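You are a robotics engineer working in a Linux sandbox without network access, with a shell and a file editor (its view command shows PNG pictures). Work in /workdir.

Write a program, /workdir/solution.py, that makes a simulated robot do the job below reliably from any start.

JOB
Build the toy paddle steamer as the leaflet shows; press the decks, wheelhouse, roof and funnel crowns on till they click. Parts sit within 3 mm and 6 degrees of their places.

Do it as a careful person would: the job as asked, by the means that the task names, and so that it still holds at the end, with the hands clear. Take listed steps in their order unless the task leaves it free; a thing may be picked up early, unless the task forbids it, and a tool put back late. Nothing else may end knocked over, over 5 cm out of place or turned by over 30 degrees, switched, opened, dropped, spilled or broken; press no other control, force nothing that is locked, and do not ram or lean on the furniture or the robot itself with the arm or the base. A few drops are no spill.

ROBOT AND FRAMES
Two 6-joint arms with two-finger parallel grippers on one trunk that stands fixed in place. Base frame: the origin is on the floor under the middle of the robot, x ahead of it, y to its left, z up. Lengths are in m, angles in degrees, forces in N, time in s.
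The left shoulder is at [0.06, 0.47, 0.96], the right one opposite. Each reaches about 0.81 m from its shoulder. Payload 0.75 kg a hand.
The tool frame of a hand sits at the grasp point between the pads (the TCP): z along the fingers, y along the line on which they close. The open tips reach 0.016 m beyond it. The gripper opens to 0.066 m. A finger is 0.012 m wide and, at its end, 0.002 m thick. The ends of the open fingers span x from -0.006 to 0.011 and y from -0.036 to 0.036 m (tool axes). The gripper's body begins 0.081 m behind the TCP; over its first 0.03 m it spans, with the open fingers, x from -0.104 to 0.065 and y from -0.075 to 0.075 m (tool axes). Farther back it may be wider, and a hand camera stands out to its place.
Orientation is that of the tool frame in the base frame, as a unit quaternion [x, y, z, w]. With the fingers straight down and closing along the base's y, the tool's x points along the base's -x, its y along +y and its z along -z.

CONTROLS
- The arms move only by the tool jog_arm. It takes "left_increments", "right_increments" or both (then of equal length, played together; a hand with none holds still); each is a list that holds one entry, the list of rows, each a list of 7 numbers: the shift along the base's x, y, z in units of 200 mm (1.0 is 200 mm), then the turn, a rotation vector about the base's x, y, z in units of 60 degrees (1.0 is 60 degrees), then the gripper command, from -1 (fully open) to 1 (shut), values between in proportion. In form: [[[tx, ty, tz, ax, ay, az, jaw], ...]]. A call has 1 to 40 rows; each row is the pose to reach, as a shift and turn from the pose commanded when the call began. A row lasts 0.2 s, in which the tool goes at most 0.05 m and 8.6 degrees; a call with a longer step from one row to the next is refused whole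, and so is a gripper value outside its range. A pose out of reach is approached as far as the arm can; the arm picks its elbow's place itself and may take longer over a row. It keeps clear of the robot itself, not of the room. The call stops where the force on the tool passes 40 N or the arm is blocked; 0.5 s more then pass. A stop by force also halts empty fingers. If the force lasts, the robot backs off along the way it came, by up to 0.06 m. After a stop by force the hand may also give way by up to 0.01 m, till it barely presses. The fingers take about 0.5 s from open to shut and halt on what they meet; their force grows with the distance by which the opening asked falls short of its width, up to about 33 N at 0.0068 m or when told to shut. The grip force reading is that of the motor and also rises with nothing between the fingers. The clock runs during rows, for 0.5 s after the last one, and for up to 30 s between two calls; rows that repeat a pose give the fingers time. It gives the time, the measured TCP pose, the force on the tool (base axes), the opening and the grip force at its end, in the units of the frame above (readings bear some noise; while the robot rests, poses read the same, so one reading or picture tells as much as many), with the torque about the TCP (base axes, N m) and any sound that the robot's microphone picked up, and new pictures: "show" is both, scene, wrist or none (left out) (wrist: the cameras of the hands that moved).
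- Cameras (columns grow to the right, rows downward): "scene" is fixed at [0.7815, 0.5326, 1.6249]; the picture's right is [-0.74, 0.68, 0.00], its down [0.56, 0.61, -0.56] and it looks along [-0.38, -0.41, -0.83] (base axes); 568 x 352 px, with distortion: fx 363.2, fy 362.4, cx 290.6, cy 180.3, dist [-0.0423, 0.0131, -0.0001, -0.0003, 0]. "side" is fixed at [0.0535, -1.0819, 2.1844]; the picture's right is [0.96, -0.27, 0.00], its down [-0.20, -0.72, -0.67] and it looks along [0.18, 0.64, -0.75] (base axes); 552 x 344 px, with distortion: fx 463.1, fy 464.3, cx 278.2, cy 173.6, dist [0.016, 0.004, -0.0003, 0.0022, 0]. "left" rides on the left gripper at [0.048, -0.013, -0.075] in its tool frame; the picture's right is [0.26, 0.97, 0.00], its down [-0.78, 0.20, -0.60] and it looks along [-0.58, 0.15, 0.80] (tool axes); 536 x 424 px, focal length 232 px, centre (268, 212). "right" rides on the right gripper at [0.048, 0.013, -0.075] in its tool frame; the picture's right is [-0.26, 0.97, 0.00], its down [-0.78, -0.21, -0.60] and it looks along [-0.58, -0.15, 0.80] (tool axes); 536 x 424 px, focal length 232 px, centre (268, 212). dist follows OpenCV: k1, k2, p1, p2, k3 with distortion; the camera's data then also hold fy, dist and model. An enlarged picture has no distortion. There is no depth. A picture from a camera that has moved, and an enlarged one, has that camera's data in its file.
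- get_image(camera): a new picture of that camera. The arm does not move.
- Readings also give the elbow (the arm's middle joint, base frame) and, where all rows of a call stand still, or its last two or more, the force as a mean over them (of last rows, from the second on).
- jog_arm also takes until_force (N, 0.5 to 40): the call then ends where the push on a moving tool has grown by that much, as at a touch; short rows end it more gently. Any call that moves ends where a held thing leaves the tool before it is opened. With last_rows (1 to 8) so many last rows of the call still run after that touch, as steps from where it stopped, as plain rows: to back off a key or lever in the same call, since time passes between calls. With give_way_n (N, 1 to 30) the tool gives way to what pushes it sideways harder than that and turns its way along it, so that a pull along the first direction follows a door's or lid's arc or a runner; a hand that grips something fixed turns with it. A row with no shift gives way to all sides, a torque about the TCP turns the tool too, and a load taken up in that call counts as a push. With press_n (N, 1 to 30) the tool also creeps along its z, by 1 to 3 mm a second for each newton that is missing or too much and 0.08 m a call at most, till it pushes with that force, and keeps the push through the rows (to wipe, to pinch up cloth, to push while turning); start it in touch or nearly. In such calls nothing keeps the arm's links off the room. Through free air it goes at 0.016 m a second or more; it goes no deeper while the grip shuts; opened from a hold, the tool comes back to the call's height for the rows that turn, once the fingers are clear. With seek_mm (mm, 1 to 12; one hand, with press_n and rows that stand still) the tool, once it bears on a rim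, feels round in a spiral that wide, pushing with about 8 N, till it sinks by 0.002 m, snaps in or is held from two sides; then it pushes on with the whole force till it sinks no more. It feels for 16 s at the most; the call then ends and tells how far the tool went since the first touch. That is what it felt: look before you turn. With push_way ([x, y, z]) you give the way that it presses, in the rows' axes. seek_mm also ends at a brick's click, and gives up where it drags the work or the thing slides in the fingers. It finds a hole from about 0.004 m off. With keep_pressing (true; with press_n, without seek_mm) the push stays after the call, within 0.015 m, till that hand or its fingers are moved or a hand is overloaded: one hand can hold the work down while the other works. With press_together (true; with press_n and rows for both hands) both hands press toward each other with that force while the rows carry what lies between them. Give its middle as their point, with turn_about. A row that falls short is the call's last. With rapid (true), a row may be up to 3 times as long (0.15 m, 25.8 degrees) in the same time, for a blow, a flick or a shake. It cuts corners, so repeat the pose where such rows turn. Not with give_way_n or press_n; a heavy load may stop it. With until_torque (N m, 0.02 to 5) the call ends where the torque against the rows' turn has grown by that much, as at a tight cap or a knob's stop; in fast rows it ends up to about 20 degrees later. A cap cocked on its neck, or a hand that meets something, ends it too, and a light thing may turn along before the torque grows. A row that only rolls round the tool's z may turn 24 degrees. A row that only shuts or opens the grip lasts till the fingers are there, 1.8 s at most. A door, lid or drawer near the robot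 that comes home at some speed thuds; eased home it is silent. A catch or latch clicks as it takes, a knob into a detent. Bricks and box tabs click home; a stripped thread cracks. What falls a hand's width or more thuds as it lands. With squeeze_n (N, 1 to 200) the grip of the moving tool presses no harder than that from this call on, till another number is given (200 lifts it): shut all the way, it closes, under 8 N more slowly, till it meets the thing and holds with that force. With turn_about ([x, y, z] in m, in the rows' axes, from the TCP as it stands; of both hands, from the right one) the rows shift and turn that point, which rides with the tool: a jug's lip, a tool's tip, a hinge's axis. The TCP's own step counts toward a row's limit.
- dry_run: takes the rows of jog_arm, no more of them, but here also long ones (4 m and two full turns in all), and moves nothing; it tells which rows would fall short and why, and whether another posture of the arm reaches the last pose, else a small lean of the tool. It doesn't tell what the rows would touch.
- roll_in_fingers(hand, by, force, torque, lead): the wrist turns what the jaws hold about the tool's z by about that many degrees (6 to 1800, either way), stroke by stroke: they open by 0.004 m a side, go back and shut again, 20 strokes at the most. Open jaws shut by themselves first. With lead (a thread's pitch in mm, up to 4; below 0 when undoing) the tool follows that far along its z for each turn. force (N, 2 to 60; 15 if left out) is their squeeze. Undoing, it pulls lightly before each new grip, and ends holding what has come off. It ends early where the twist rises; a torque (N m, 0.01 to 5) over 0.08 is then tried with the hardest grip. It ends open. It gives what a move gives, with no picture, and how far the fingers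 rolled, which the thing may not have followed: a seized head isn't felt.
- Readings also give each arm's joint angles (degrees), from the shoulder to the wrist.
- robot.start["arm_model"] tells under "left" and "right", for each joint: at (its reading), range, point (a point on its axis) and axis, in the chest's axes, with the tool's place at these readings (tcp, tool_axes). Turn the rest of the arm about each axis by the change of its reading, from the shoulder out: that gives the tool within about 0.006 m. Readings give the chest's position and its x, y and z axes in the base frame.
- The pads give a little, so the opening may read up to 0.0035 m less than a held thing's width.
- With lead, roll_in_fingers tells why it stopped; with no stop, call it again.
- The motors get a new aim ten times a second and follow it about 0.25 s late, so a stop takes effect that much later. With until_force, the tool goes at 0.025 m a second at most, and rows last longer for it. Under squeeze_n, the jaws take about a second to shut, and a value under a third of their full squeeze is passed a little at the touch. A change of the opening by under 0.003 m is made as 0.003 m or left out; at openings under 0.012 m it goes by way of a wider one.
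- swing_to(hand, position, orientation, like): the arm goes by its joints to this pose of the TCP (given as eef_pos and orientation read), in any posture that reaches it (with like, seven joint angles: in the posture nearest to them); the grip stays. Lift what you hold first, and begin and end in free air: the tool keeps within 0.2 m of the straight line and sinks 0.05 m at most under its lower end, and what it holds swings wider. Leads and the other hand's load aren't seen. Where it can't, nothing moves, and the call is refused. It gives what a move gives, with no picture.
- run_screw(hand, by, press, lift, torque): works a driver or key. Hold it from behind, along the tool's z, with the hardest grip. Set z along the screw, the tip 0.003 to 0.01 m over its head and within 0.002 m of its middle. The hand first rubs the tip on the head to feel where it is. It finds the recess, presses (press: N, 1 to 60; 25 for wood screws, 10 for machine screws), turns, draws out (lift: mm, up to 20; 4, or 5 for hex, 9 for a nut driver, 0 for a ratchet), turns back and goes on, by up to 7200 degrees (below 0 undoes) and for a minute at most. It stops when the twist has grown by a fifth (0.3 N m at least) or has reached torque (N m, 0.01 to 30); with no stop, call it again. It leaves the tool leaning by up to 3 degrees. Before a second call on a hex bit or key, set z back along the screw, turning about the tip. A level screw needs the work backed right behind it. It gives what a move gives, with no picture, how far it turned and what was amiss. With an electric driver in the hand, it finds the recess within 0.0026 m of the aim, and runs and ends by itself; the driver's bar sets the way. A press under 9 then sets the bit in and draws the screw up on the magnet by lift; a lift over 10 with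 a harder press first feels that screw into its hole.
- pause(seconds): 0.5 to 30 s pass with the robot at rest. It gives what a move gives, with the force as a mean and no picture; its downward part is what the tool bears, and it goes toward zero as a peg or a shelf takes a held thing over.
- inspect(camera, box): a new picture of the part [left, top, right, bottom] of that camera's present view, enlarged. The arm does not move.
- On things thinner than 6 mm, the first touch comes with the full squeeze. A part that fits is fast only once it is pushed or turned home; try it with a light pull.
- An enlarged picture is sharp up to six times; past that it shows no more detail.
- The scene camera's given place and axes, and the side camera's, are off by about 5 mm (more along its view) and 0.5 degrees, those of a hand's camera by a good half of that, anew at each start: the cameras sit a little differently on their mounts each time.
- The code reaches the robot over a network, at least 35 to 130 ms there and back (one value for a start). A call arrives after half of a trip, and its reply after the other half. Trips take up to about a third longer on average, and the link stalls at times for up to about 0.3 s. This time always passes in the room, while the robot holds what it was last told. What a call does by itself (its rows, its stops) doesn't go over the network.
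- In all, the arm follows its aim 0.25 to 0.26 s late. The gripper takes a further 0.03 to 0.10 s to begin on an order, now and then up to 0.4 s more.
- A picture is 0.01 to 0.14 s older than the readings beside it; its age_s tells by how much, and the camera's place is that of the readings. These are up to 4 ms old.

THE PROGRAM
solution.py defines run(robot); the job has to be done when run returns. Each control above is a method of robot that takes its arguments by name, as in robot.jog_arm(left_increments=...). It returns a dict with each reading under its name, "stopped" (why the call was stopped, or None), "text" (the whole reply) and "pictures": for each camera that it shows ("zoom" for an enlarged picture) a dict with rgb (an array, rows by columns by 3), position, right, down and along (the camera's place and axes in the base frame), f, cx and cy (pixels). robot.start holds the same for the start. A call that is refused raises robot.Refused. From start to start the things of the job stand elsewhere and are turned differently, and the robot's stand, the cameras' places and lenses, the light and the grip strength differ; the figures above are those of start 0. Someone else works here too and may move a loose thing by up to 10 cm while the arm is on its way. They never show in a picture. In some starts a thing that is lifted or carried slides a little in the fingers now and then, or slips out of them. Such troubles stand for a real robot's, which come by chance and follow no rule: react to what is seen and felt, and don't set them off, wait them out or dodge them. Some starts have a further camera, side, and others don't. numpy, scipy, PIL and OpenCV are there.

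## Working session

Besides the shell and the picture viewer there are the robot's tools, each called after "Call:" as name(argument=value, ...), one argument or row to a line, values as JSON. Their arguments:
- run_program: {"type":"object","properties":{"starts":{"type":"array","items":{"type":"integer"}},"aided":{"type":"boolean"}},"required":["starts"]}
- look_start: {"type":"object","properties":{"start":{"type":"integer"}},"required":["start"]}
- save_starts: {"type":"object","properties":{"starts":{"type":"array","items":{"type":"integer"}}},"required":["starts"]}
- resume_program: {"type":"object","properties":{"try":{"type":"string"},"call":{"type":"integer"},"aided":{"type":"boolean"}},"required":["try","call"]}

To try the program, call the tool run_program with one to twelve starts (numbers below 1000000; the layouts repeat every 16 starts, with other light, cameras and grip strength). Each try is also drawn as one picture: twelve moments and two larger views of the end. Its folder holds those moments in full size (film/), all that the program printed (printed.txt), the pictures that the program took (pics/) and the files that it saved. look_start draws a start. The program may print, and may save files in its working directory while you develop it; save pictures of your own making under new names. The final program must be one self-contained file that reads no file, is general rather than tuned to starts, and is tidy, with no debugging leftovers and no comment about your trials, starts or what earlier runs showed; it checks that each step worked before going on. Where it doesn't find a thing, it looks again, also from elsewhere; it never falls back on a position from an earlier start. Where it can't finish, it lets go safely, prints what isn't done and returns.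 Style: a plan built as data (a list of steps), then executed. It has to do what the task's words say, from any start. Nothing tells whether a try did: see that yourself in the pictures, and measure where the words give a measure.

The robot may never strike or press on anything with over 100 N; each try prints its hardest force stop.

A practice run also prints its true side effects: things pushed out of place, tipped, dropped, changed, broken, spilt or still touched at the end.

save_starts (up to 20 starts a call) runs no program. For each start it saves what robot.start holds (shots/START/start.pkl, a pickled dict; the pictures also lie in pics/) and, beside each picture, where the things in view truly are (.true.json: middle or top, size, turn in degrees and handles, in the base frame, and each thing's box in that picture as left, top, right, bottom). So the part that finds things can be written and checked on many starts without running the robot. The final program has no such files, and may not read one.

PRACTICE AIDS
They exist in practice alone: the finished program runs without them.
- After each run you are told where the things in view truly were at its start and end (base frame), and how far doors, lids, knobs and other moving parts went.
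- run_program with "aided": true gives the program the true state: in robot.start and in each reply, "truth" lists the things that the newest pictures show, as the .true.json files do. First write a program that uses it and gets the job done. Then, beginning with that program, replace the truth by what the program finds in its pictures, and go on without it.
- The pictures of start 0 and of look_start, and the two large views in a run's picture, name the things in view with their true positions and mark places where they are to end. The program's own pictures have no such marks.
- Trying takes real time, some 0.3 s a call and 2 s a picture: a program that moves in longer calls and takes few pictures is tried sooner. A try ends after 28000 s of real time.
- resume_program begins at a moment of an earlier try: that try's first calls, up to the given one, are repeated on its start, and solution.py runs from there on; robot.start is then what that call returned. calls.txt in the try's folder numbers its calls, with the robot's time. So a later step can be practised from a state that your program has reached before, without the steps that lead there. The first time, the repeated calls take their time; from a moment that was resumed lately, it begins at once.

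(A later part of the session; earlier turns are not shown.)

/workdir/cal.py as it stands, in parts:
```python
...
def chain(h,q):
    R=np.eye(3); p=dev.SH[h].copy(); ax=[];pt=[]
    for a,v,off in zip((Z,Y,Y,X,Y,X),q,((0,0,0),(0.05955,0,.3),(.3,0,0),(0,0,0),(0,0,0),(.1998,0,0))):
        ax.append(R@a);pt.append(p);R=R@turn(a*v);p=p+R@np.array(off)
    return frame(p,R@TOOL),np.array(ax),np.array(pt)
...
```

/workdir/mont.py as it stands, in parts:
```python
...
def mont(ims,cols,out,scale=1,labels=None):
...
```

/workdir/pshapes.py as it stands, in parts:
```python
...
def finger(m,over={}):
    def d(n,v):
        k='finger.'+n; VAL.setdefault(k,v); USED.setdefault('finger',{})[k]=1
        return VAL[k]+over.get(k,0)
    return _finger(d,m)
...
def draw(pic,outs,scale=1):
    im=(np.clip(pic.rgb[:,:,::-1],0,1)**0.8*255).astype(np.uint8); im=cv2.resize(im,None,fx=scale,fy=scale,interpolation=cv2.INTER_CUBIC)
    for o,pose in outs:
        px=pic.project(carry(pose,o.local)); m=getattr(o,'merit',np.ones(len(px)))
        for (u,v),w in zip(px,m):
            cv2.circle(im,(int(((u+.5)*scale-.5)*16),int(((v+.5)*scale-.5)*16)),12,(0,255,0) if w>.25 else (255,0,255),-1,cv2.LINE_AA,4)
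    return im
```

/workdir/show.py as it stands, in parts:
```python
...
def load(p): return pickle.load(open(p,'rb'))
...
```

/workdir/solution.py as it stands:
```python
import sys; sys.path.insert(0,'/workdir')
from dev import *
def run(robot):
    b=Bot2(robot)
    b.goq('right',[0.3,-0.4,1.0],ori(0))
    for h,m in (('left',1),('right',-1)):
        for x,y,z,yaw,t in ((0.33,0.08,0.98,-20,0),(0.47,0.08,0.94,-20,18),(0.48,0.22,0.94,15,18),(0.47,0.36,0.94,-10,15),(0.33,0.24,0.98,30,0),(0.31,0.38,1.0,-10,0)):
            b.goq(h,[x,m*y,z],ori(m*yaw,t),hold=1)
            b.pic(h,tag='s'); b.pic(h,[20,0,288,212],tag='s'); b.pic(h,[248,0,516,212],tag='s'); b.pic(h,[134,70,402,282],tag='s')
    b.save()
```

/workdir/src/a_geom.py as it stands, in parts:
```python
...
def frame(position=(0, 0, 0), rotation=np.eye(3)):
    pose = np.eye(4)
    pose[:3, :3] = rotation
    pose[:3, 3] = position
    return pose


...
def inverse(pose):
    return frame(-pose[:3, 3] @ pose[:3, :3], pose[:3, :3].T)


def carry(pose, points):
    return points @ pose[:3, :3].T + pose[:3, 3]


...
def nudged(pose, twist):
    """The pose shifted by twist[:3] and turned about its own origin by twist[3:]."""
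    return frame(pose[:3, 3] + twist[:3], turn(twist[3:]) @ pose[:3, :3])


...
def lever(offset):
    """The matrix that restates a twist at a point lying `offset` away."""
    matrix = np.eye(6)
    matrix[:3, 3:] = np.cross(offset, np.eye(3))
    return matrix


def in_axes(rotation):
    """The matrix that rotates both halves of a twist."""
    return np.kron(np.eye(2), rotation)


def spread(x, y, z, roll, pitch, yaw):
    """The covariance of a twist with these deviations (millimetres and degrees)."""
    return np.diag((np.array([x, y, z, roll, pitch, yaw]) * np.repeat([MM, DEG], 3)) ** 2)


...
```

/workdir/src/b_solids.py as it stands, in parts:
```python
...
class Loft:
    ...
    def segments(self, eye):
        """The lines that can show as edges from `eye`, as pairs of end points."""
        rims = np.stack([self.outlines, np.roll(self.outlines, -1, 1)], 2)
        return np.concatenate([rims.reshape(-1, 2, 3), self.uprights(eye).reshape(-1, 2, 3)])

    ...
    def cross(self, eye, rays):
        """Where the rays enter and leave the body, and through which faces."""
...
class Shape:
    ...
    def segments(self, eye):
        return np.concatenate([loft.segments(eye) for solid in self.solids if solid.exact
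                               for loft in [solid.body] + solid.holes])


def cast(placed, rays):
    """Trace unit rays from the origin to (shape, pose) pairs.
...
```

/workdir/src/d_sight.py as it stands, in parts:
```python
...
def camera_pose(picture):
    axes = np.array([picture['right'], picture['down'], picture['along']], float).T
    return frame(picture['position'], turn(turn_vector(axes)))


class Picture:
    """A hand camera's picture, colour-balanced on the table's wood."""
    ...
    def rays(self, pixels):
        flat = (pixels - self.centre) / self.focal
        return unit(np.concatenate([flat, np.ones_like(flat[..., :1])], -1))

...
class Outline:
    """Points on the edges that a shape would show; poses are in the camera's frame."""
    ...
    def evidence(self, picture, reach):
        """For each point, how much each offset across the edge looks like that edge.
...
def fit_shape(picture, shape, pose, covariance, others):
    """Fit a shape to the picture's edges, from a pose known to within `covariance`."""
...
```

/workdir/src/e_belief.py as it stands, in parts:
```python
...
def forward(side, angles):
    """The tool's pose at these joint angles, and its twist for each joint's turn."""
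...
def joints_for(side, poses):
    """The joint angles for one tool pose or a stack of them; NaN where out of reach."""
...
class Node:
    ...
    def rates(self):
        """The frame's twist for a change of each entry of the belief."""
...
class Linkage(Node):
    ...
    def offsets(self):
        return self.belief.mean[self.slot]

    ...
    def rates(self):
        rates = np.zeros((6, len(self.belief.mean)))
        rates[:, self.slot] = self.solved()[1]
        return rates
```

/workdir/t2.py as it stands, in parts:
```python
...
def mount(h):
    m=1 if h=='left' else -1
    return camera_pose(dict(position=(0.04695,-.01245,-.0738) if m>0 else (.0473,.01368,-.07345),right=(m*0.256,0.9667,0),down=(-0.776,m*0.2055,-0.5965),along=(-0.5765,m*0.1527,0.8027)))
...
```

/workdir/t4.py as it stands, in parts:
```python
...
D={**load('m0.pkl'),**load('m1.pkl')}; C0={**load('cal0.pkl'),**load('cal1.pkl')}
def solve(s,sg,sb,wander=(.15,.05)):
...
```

```bash
cd /workdir && cat > t5.py <<'EOF'
from t4 import *
R={}
for s in range(16):
    c0,x0,e0=solve(s,[0]*6,[10,10,10,0,0,0]); c1,x1,e1=solve(s,[0,.3,.3,1,1,1],[10,10,10,0,0,0]); c2,x2,e2=solve(s,[0]*6,[10,10,10,.5,.5,0]); c3,x3,_=solve(s,[0]*6,[10,10,10,0,0,0],(.5,.2))
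    print(s,len(D[s][1]),'cost %d +grav %d +rot %d +wander %d'%(c0,c1,c2,c3),(x3[48:120].reshape(12,6)/U).std(0)); R[s]=x0
    for a in(0,24): print('   off',x0[a:a+6]/DEG,'m',(x0[a+6:a+12])/U,'b',(x0[a+18:a+21]/MM),'g',x1[a+13:a+17]/DEG,x2[a+21:a+23]/DEG)
print(e0[:6]/DEG,e0[6:12]/U,e0[18:21]/MM); pickle.dump(R,open('cal2.pkl','wb'))
A=np.array([x[a:a+24] for x in R.values() for a in(0,24)]); print(A.mean(0)/np.r_[[DEG]*6,U,U,U],A.std(0)/np.r_[[DEG]*6,U,U,U],sep='\n')
EOF
python3 t5.py
```

```text
0 113 cost 602 +grav 599 +rot 597 +wander 574 [0.12 0.28 0.17 0.08 0.07 0.06]
   off [ 0.45 -0.19  0.25 -1.38 -0.27  3.81] m [ 1.01  0.9   1.9  -0.12  0.1   0.03] b [-0.72  1.14  1.19] g [-0.01 -0.07  0.13  0.28] [-0.2  -0.12]
   off [-0.29 -0.08  0.39 -0.03  1.99 -1.13] m [-2.27 -2.78  1.51 -0.03 -0.07  0.01] b [8.42 1.1  0.87] g [-0.01  0.08 -0.38 -0.19] [-0.18  0.19]
1 121 cost 669 +grav 646 +rot 630 +wander 585 [0.19 0.42 0.44 0.06 0.07 0.06]
   off [-0.14  0.26 -0.31  0.36 -0.17  0.41] m [ 0.12 -6.89 -1.04 -0.02 -0.12  0.06] b [-1.85  0.35  0.85] g [-0.01  0.1  -0.   -0.29] [ 0.06 -0.07]
   off [ 0.4  -0.19 -0.29 -1.79 -0.56  1.42] m [ 3.44 -0.63 -9.01 -0.06  0.46  0.03] b [-6.16  0.88 -3.1 ] g [-0.05 -0.04  1.1   1.19] [0.09 0.43]
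2 111 cost 584 +grav 544 +rot 517 +wander 469 [0.18 0.25 0.51 0.07 0.05 0.11]
   off [ 0.34 -0.34 -0.1  -1.36 -0.8   1.68] m [ 0.82 -0.2  -0.4   0.11  0.36  0.02] b [-3.59  1.39 -2.32] g [-0.04 -0.15  0.73  0.73] [-0.09  0.35]
   off [-0.61 -0.37 -0.54  1.79 -0.27 -0.83] m [ 0.01  1.47 -2.4  -0.15  0.08 -0.02] b [-4.65 -0.92 -5.8 ] g [-0.06 -0.08 -0.25  0.61] [0.36 0.21]
3 130 cost 872 +grav 782 +rot 692 +wander 678 [0.18 0.4  0.56 0.16 0.09 0.05]
   off [ 0.54 -0.86  0.52 -2.08 -2.59 -4.55] m [-0.97 -1.52  2.31 -0.09 -0.03 -0.03] b [-6.08  3.3  -2.2 ] g [-0.08 -0.47  1.28  1.26] [-0.33  0.77]
   off [-0.84  0.44 -0.55  1.92 -2.02  2.27] m [-0.27 -2.45 -1.82  0.07 -0.07  0.04] b [-11.22  -1.15   2.85] g [-0.04  0.16  0.17 -0.15] [ 0.17 -0.01]
4 126 cost 586 +grav 579 +rot 571 +wander 531 [0.13 0.33 0.33 0.06 0.07 0.07]
   off [ 0.75  0.08  0.2  -1.89 -1.53  0.77] m [ 0.92 -3.12 -2.19  0.12 -0.09  0.03] b [-4.61  1.17  4.19] g [-0.    0.17 -0.08 -0.11] [-0.03 -0.3 ]
   off [ 0.08  0.11  0.04 -0.49 -0.18 -3.59] m [-4.27  0.4   2.32  0.04  0.5  -0.05] b [-1.68 -1.22  2.91] g [-0.04  0.04  0.45  0.14] [-0.02  0.17]
5 135 cost 959 +grav 883 +rot 760 +wander 751 [0.11 0.41 0.59 0.16 0.05 0.05]
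   off [-0.02 -0.16 -0.2   0.26 -1.41  0.49] m [-2.93  0.73  4.33 -0.19 -0.04  0.01] b [-6.45  0.16  0.02] g [-0.1   0.11  0.7   0.4 ] [0.07 0.88]
   off [-1.01 -0.17 -0.35  2.96 -2.2  -0.98] m [-4.07  0.12  1.17 -0.16  0.34 -0.02] b [-9.95 -3.    0.34] g [-0.07 -0.19  0.97  0.9 ] [0.21 0.65]
6 132 cost 569 +grav 564 +rot 568 +wander 529 [0.11 0.16 0.26 0.06 0.06 0.09]
   off [ 0.24  0.18 -0.21 -0.24 -1.09 -1.18] m [ 1.64 -1.35  2.82 -0.04  0.1  -0.  ] b [-5.59  0.32  2.86] g [-0.02  0.03  0.38  0.33] [-0.03  0.  ]
   off [ 0.15 -0.08  0.62 -0.94  0.51  0.76] m [ 1.78  2.25 -0.83  0.33  0.21 -0.01] b [ 3.04 -1.91  4.88] g [-0.02  0.03  0.02  0.25] [ 0.08 -0.1 ]
7 128 cost 854 +grav 833 +rot 831 +wander 798 [0.2  0.2  0.34 0.06 0.07 0.07]
   off [-0.16 -0.1  -0.25  0.43  0.44 -1.59] m [ 0.84 -3.13 -2.27 -0.15  0.18  0.01] b [-0.15  0.28 -0.58] g [-0.02 -0.07  0.72  0.82] [-0.17  0.21]
   off [-0.62 -0.49  1.3   2.28 -0.36 -1.04] m [ 2.85  2.88  0.55  0.01 -0.2  -0.03] b [ 5.83 -4.2   5.36] g [ 0.07  0.1   0.89 -0.21] [ 0.15 -0.03]
8 126 cost 964 +grav 929 +rot 894 +wander 847 [0.09 0.28 0.55 0.09 0.12 0.11]
   off [-0.09  0.1   0.03  0.18 -2.59 -3.43] m [ 1.87 -2.48 -1.43  0.05 -0.2  -0.02] b [-9.64  1.58  1.05] g [ 0.01  0.06 -0.28 -0.07] [ 0.05 -0.24]
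   off [-1.12 -0.21  0.08  3.68  2.34 -1.65] m [ 0.64 -2.84  1.15 -0.14  0.08  0.01] b [ 7.77 -4.42  1.94] g [-0.09 -0.26 -0.3   0.2 ] [ 0.71 -0.07]
9 114 cost 754 +grav 713 +rot 675 +wander 631 [0.15 0.36 0.46 0.12 0.07 0.06]
   off [ 0.38 -0.19 -0.23 -1.17  1.01  0.9 ] m [ 2.43  2.82 -3.46 -0.13 -0.03 -0.02] b [ 1.55  1.75 -2.36] g [-0.01 -0.16  0.08  0.44] [-0.37 -0.06]
   off [-1.55 -0.67  0.71  4.71 -3.18  0.32] m [ 2.79  0.62 -0.81  0.11  0.24  0.  ] b [-8.78 -5.3   0.89] g [-0.08 -0.19  0.74  0.4 ] [0.15 0.51]
10 145 cost 723 +grav 720 +rot 721 +wander 666 [0.19 0.21 0.22 0.07 0.05 0.1 ]
   off [-0.06 -0.1   0.16  0.21 -2.02 -0.38] m [ 0.9  -0.22  0.13 -0.25  0.13 -0.  ] b [-6.49  0.78  0.81] g [ 0.01  0.15  0.31 -0.14] [-0.09 -0.17]
   off [-0.79  0.01  0.1   1.93  0.22 -1.14] m [-0.51 -2.09 -1.26  0.24  0.22  0.  ] b [-0.28 -0.94  4.47] g [-0.    0.05 -0.02 -0.21] [ 0.03 -0.03]
11 132 cost 682 +grav 656 +rot 662 +wander 624 [0.19 0.33 0.24 0.07 0.06 0.04]
   off [ 0.32 -0.18  0.08 -1.36 -0.42  3.6 ] m [-3.36  2.46  1.96  0.11 -0.05  0.02] b [-0.91  1.96  0.1 ] g [ 0.   -0.01  0.03  0.23] [-0.    0.03]
   off [-0.17  0.57 -0.53 -0.42 -0.85 -1.09] m [ 0.23 -3.56  4.32 -0.01  0.06  0.02] b [-7.91 -0.5   7.51] g [-0.03 -0.24  0.65 -0.38] [0.13 0.29]
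12 140 cost 878 +grav 818 +rot 785 +wander 749 [0.19 0.4  0.36 0.13 0.07 0.09]
   off [-0.1  -0.13 -0.53 -0.01 -1.55  1.88] m [-4.44  1.13  6.74  0.07  0.33  0.02] b [-8.69  1.52 -2.59] g [-0.05 -0.25  0.72  0.68] [-0.22  0.42]
   off [-0.3   0.15 -0.51  0.62  0.7  -0.35] m [ 2.8   1.86 -1.92 -0.03  0.35 -0.01] b [-1.19 -2.14  1.31] g [-0.08  0.09  0.18  0.88] [0.13 0.29]
13 137 cost 684 +grav 667 +rot 673 +wander 630 [0.2  0.27 0.2  0.09 0.08 0.09]
   off [ 0.16 -0.08 -0.21 -0.41 -0.89 -0.14] m [-0.53  0.21  1.74  0.04 -0.03 -0.  ] b [-4.61  0.7  -2.33] g [-0.01 -0.12 -0.07 -0.03] [-0.24 -0.18]
   off [ 0.03  0.33 -0.45 -0.76 -2.16 -3.02] m [-1.95  2.35 -2.09  0.08  0.24 -0.05] b [-10.4   -0.58  -0.01] g [-0.05  0.19 -1.03 -0.61] [-0.28  0.04]
14 153 cost 682 +grav 650 +rot 580 +wander 567 [0.08 0.38 0.44 0.1  0.07 0.03]
   off [-0.81  0.69 -0.2   2.68  2.18  0.3 ] m [ 0.93 -1.96 -0.71 -0.12 -0.05  0.02] b [ 5.86 -0.94  2.67] g [ 0.05  0.17 -1.09 -0.76] [ 0.29 -0.49]
   off [-0.44  0.26 -0.39  1.04 -1.56  5.6 ] m [ 2.11 -1.98 -0.06  0.14  0.36  0.08] b [-8.29 -1.17  0.89] g [-0.02  0.03 -0.04 -0.2 ] [ 0.18 -0.21]
15 134 cost 891 +grav 860 +rot 839 +wander 797 [0.16 0.18 0.28 0.12 0.09 0.06]
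   off [ 0.29 -0.15 -0.42 -0.89 -0.11  2.91] m [ 0.2  -0.31  1.   -0.31  0.16  0.03] b [-2.52  1.39 -1.28] g [-0.04 -0.2   0.6   0.49] [0.07 0.53]
   off [-1.4   0.26 -0.65  3.6   0.18 -4.17] m [ 0.86 -3.04  4.36  0.27 -0.03 -0.01] b [-4.76 -2.76  2.8 ] g [-0.03 -0.1  -0.2  -0.54] [ 0.49 -0.34]
[0.05 0.06 0.19 0.06 0.2  0.3 ] [0.3  0.43 0.67 0.06 0.05 0.3 ] [0.59 0.4  1.45]
[-0.2  -0.04 -0.08  0.42 -0.6  -0.1   0.11 -0.64  0.21 -0.01  0.11  0.    0.   -0.   -0.    0.   -0.    0.   -3.27 -0.36  0.88  0.    0.   -0.  ]
[0.57 0.32 0.43 1.75 1.36 2.29 2.14 2.25 2.87 0.15 0.19 0.03 0.   0.   0.   0.   0.   0.   5.25 1.98 2.78 0.   0.   0.  ]
```

```bash
cd /workdir && cat > t6.py <<'EOF'
from t4 import *
if not os.path.exists('cal3.pkl'): pickle.dump({s:solve(s,[0]*6,[7,4,4,.4,.4,0]) for s in range(16)},open('cal3.pkl','wb'))
R=load('cal3.pkl'); G=[]
for s in range(16):
    st,log=load(f'runs/01{6+s//8}_start{s}/log.pkl')
    for a,h in((0,'left'),(24,'right')):
        ps=[log[a+i] for i in(0,3,7,11)]
        if s==4 and a: ps+=load('runs/015_start4/log.pkl')[1][:10]
        G.append(dict(h=h,x0=R[s][1][a+6:a+12].copy(),x=R[s][1][a+6:a+12].copy(),sd=R[s][2][a+6:a+12],pics=[(Picture(p,WOOD),p['read'][h+'_opening']) for p in ps]))
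for it,width in enumerate((8,6,4,3,3,2,2,2,2)):
    FG={m:finger(m) for m in(1,-1)}; names=list(USED['finger']); PS={(n,m):finger(m,{n:.003}) for n in names for m in(1,-1)}; N=192+len(names); H=np.zeros((N,N)); g=np.zeros(N); st=[]
    for k,e in enumerate(G):
        cam=nudged(mount(e['h']),e['x']); sl=slice(6*k,6*k+6); H[sl,sl]+=np.diag(1/e['sd']**2); g[sl]+=(e['x0']-e['x'])/e['sd']**2
        for pic,o_ in e['pics']:
            for m in(1,-1):
                T=inverse(cam)@at(y=500*o_*m); Tf=T; oth=[(FG[-m],inverse(cam)@at(y=-500*o_*m))]
                if it<2: Tf=fit_shape(pic,FG[m],T,spread(1,1,1,.1,.1,.1),oth).pose
                o=Outline(pic,FG[m],Tf,oth); noise=np.hypot(0.3,0.05*MM*pic.focal/carry(T,o.local)[:,2]); score,place=o.evidence(pic,int(5+2*width))
                merit=score/(1+(place/(width*noise[:,None]))**2/2)**2; ch=merit.argmax(1); r=np.arange(len(ch)); merit=merit[r,ch]; off,rates=o.offsets(pic,T); res=place[r,ch]-off
                Jc=-rates@in_axes(cam[:3,:3].T)@lever(Y*o_*m/2-cam[:3,3]); s0=FG[m].segments(X)[o.which]; Jd=[]
                for n in names:
                    ds=PS[n,m].segments(X)[o.which]-s0; Jd.append(np.sum(rates[:,:3]*((ds[:,0]*(1-o.along[:,None])+ds[:,1]*o.along[:,None])/.003@T[:3,:3].T),1))
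                J=np.c_[Jc,np.array(Jd).T]; idx=np.r_[6*k:6*k+6,192:N]; w=merit/noise**2/5; H[np.ix_(idx,idx)]+=J.T@(J*w[:,None]); g[idx]+=J.T@(w*res); st.append((merit.sum(),(merit*res**2).sum(),len(res)))
    H[range(192,N),range(192,N)]+=.3; dx=np.linalg.solve(H,g)
    for k,e in enumerate(G): e['x']+=dx[6*k:6*k+6]
    for n,v in zip(names,dx[192:]): VAL[n]+=v
    st=np.sum(st,0); print(st[0]/st[2],(st[1]/st[0])**.5,{n[7:]:round(float(VAL[n]),2) for n in names})
print(np.sqrt(np.diag(np.linalg.inv(H)))[192:]); E=np.array([(e['x']-e['x0'])/U for e in G]); print(E[::2].mean(0),E[1::2].mean(0),E.std(0)); A=np.array([e['x']/U for e in G]); print(A[::2].mean(0),A[1::2].mean(0),A.std(0))
json.dump(VAL,open('dims.json','w'))
e=G[9]; cam=nudged(mount(e['h']),e['x']); ims=[]
for pic,o_ in [e['pics'][i] for i in(4,5,8,10,12,13)]:
    pl=[(FG[m],inverse(cam)@at(y=500*o_*m)) for m in(1,-1)]; im=draw(pic,[(Outline(pic,*pl[j],[pl[1-j]]),pl[j][1]) for j in(0,1)])
    px=np.stack(np.meshgrid(np.arange(536),np.arange(424)),-1).reshape(-1,2); ow=(cast(pl,pic.rays(px))[1]>=0).reshape(424,536).astype(np.uint8); im[cv2.morphologyEx(ow,cv2.MORPH_GRADIENT,np.ones((2,2)))>0]=(0,0,255); ims.append(im)
mont(ims,3,'v/a.png')
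EOF
python3 t6.py
```

```text
0.5021397116507236 5.260279842648654 {'zt': 15.45, 'm0': -20.91, 'm1': 21.22, 'mi': 5.13, 'mo': 22.62, 't0': -2.02, 't1': 8.07, 'ti': 0.11, 'to': 1.39}
0.6056582630056635 1.052156020250019 {'zt': 16.95, 'm0': -21.63, 'm1': 20.01, 'mi': 5.35, 'mo': 25.15, 't0': -1.83, 't1': 8.18, 'ti': 0.04, 'to': 1.7}
0.6439867685253805 0.4267858463442113 {'zt': 17.17, 'm0': -21.86, 'm1': 19.6, 'mi': 5.45, 'mo': 26.31, 't0': -1.86, 't1': 8.15, 'ti': 0.06, 'to': 1.71}
0.6447267820556573 0.30918004562159207 {'zt': 17.22, 'm0': -21.92, 'm1': 19.48, 'mi': 5.47, 'mo': 26.65, 't0': -1.89, 't1': 8.14, 'ti': 0.08, 'to': 1.71}
0.6482775552553349 0.30263097081113954 {'zt': 17.23, 'm0': -21.92, 'm1': 19.42, 'mi': 5.47, 'mo': 26.84, 't0': -1.89, 't1': 8.14, 'ti': 0.08, 'to': 1.69}
0.6161832698494717 0.2592530811888382 {'zt': 17.2, 'm0': -21.92, 'm1': 19.38, 'mi': 5.47, 'mo': 26.96, 't0': -1.88, 't1': 8.15, 'ti': 0.07, 'to': 1.69}
0.6179335177900186 0.25513372815797297 {'zt': 17.18, 'm0': -21.91, 'm1': 19.35, 'mi': 5.47, 'mo': 27.05, 't0': -1.88, 't1': 8.15, 'ti': 0.07, 'to': 1.68}
0.6198625399338265 0.25158081377233094 {'zt': 17.17, 'm0': -21.9, 'm1': 19.33, 'mi': 5.47, 'mo': 27.12, 't0': -1.87, 't1': 8.16, 'ti': 0.07, 'to': 1.67}
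0.6207811209972744 0.24881240416940828 {'zt': 17.16, 'm0': -21.9, 'm1': 19.31, 'mi': 5.47, 'mo': 27.17, 't0': -1.87, 't1': 8.16, 'ti': 0.06, 'to': 1.66}
[0.14 0.1  0.07 0.03 0.09 0.07 0.07 0.02 0.03]
[-0.25  0.08  0.22  0.01  0.02 -0.06] [ 0.18 -0.36 -0.21 -0.06 -0.01  0.08] [0.62 0.64 1.   0.06 0.05 0.18]
[-0.35 -0.79  1.15 -0.07  0.03 -0.05] [ 0.31 -0.87 -0.26  0.02  0.12  0.08] [2.19 2.05 2.72 0.16 0.16 0.18]
```

View /workdir/v/a.png

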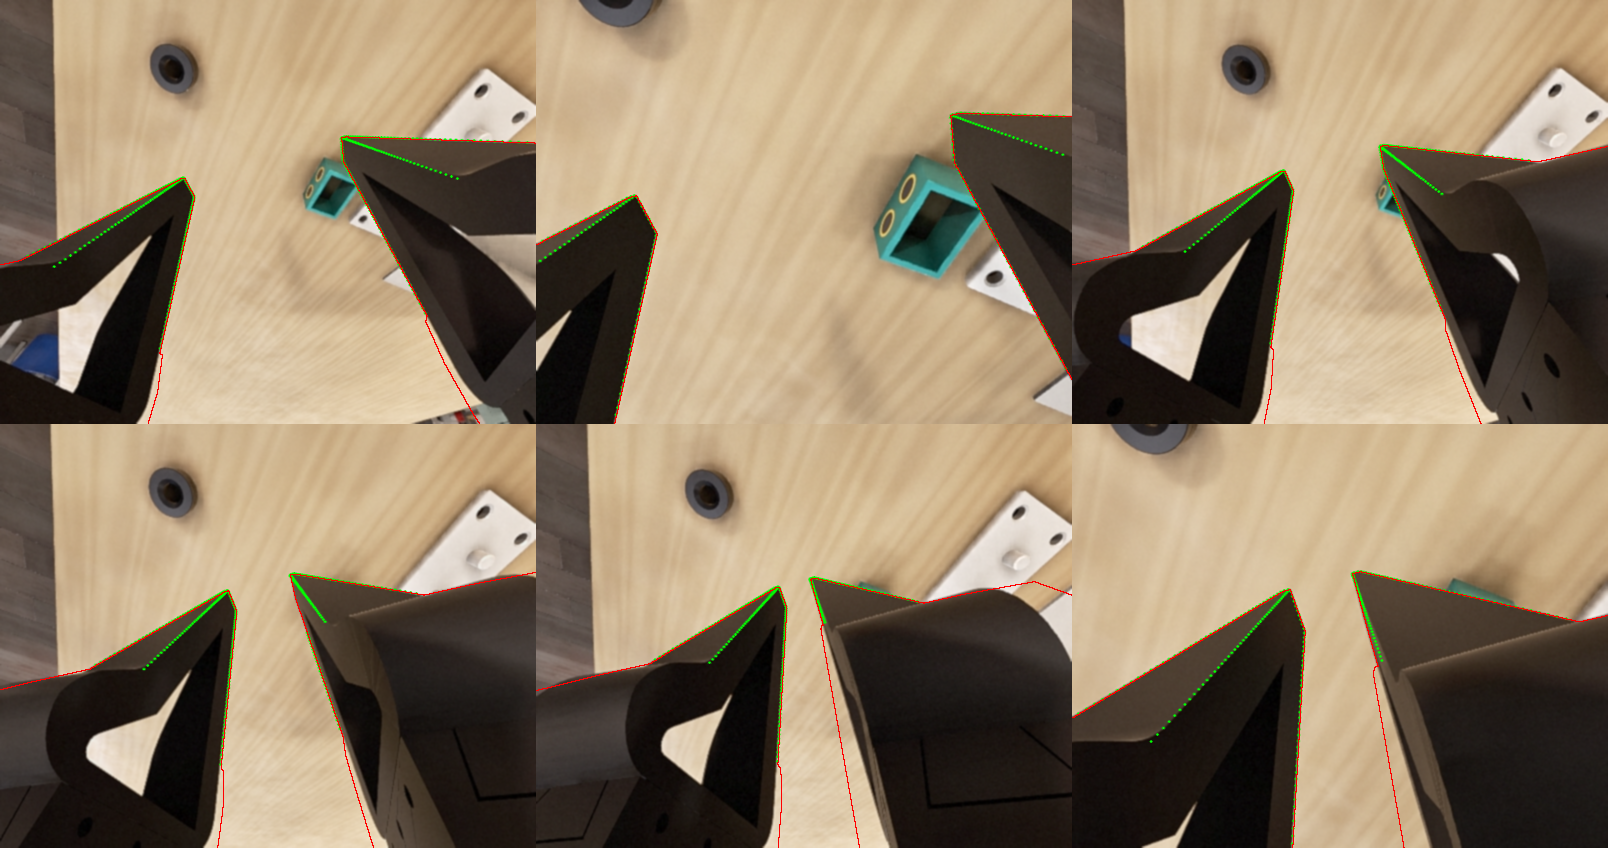

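```bash
cd /workdir
cat > t7.py <<'EOF'
from t2 import *
import dev,glob
def regs(h,q):
    T,ax,pt=cal.chain(h,q); e,w=pt[2],pt[3]
    return [np.array([ax[j]@np.cross(v,-Z)*(j<=last) for j in range(6)]) for last,v in((1,e-pt[0]),(2,w-e),(5,T[:3,2]*.1),(5,T[:3,0]*.1))]
rows=[]
for k,f in enumerate(['runs/008_start7']+[f'runs/01{6+s//8}_start{s}' for s in range(16)]):
    st,log=load(f+'/log.pkl'); prev={}
    for p in log:
        if p['box'] is not None: continue
        h=p['hand']; q=joints_for(h,camera_pose(p)@inverse(mount(h))); qc=joints_for(h,frame(*p['cmd'][h]))
        if h in prev: rows.append((2*k+(h=='right'),q,qc,np.array(regs(h,q)),qc-prev[h],np.linalg.inv(forward(h,qc)[1])))
        prev[h]=qc
A=[];b=[];J=[]
for g,q,qc,R,d,Ji in rows:
    for j in range(6):
        if abs(d[j])<2*DEG: continue
        a=np.zeros(30+34*3); a[5*j:5*j+4]=R[:,j]; a[5*j+4]=-np.sign(d[j]); a[30+3*g:33+3*g]=Ji[j,:3]; A.append(a); b.append(q[j]-qc[j]); J.append((j,g,np.sign(d[j])))
A=np.array(A);b=np.array(b);J=np.array(J); w=np.ones(len(b))
for it in range(5):
    x=np.linalg.lstsq(A*w[:,None],b*w,rcond=1e-7)[0]; r=b-A@x; w=1/np.sqrt(1+(r/.003)**2)
for j in range(6): print(j,x[5*j:5*j+5]/DEG,'res',1.48*np.median(abs(r[J[:,0]==j]))/DEG,np.array([-np.mean((r*J[:,2])[(J[:,0]==j)&(J[:,1]//2==k)]) for k in range(17)])/DEG)
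print(x[30:].reshape(-1,3).T*1e3)
EOF
python3 t7.py
```

```text
0 [ 0.   -0.   -0.   -0.    0.21] res 0.1614863645092335 [ 0.07  0.06  0.    0.1  -0.04 -0.01  0.02 -0.    0.01 -0.03 -0.06  0.02 -0.08 -0.04 -0.01  0.01 -0.  ]
1 [3.81 1.26 5.57 2.05 0.67] res 0.16484141306570196 [-0.04  0.07  0.04  0.06  0.    0.07 -0.04 -0.11 -0.01 -0.06 -0.02  0.    0.22  0.02  0.07 -0.04  0.06]
2 [-0.    1.8   5.75 -1.25  0.38] res 0.21695281239288214 [-0.    0.08  0.24  0.15  0.02  0.01 -0.15 -0.01  0.04 -0.03 -0.02  0.04  0.16 -0.01 -0.03 -0.01  0.13]
3 [-0.   -0.   -6.2  -1.69  0.1 ] res 0.16272430504391922 [-0.07 -0.02  0.05 -0.1  -0.01  0.15  0.08  0.06  0.11 -0.02  0.03  0.17  0.02 -0.    0.11 -0.01  0.15]
4 [-0.    0.    4.25  1.09  0.03] res 0.1994677466274638 [-0.06 -0.06 -0.18  0.06  0.08 -0.02  0.06  0.13 -0.11  0.06  0.1  -0.01  0.06  0.07 -0.04 -0.07  0.12]
5 [ -0.    -0.     0.   -68.04   0.24] res 0.2324048102359332 [-0.02 -0.05 -0.01 -0.02 -0.06 -0.07  0.02  0.02  0.02 -0.02 -0.12  0.12 -0.09 -0.01  0.17 -0.13  0.15]
[[ 0.89  0.9   0.68 -0.16  0.46 -0.82  0.16  1.28 -0.1   1.76  1.26  0.95  1.01  1.75  1.68  2.98  0.31  1.74  1.69  0.45  0.97  1.63  1.09  0.15  1.69 -1.1   0.72  0.56  0.11  1.67  0.6   2.09
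   2.65  1.16]
 [-0.12 -0.41  0.01 -1.36 -3.88 -1.39  0.72  1.17 -0.08  0.15  1.6   0.95 -0.98  0.29  0.14  0.7  -1.6   0.04 -0.24  0.57 -0.57  0.94 -1.54  0.73 -0.16  2.61 -1.87  0.11  0.17  0.62 -0.03  1.24
   1.53  0.81]
 [-1.64  4.59 -0.33  0.9   4.41 -1.59  3.18  0.43  2.77 -0.73  2.31  0.59  2.75  0.01  3.43 -0.32 -0.3   4.16  4.25 -0.83  2.11  2.42  2.92 -1.24  1.65  1.36  0.52  1.15  1.58 -0.38  2.8   0.11
   2.37 -0.42]]
```

```bash
cd /workdir && ls -la && wc -l src/* && du -sh runs shots
```

```text
total 1588
drwxr-xr-x  9 agent agent   4096 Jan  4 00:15 .
drwxr-xr-x 22 root  root    4096 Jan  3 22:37 ..
drwxr-xr-x  2 agent agent   4096 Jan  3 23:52 __pycache__
-rw-r--r--  1 agent agent   4896 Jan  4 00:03 ba.py
-rw-r--r--  1 agent agent  15575 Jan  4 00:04 ba7.pkl
-rw-r--r--  1 agent agent   2830 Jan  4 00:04 cal.py
-rw-r--r--  1 agent agent  31699 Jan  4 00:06 cal0.pkl
-rw-r--r--  1 agent agent  31863 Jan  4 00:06 cal1.pkl
-rw-r--r--  1 agent agent  28314 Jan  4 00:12 cal2.pkl
-rw-r--r--  1 agent agent  56821 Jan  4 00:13 cal3.pkl
-rw-r--r--  1 agent agent   4593 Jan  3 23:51 dev.py
-rw-r--r--  1 agent agent   3451 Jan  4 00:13 dims.json
-rw-r--r--  1 agent agent    235 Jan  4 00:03 fixed.json
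-rw-r--r--  1 agent agent    602 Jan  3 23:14 lst.py
-rw-r--r--  1 agent agent 620768 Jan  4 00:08 m0.pkl
-rw-r--r--  1 agent agent 671306 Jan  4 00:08 m1.pkl
-rw-r--r--  1 agent agent    847 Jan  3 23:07 mont.py
-rw-r--r--  1 agent agent   2458 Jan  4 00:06 o0
-rw-r--r--  1 agent agent   2467 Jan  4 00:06 o1
-rw-r--r--  1 agent agent   1181 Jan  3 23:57 ortho.py
-rw-r--r--  1 agent agent    751 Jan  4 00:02 ov.py
-rw-r--r--  1 agent agent   3702 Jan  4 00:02 parts7.pkl
drwxr-xr-x  2 agent agent   4096 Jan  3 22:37 pics
-rw-r--r--  1 agent agent    558 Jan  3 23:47 pl.py
-rw-r--r--  1 agent agent    930 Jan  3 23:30 plot.py
-rw-r--r--  1 agent agent   7621 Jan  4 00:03 pshapes.py
drwxr-xr-x 31 agent agent   4096 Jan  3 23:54 runs
-rw-r--r--  1 agent agent   4618 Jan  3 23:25 sfm.py
drwxr-xr-x 26 agent agent   4096 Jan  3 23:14 shots
-rw-r--r--  1 agent agent    340 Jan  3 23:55 show.py
-rw-r--r--  1 agent agent    540 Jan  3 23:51 solution.py
drwxr-xr-x  2 agent agent   4096 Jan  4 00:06 src
drwxr-xr-x  3 agent agent   4096 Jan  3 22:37 start0
-rw-r--r--  1 agent agent    457 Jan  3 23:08 stitch.py
-rw-r--r--  1 agent agent   1292 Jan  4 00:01 t1.py
-rw-r--r--  1 agent agent   2560 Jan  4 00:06 t2.py
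-rw-r--r--  1 agent agent    962 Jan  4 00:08 t3.py
-rw-r--r--  1 agent agent   1980 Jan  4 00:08 t4.py
-rw-r--r--  1 agent agent    706 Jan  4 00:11 t5.py
-rw-r--r--  1 agent agent   3041 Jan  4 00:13 t6.py
-rw-r--r--  1 agent agent   1326 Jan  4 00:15 t7.py
drwxr-xr-x  2 agent agent   4096 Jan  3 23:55 v
   84 src/a_geom.py
  163 src/b_solids.py
  209 src/d_sight.py
  150 src/e_belief.py
  606 total
1.3G	runs
90M	shots
```

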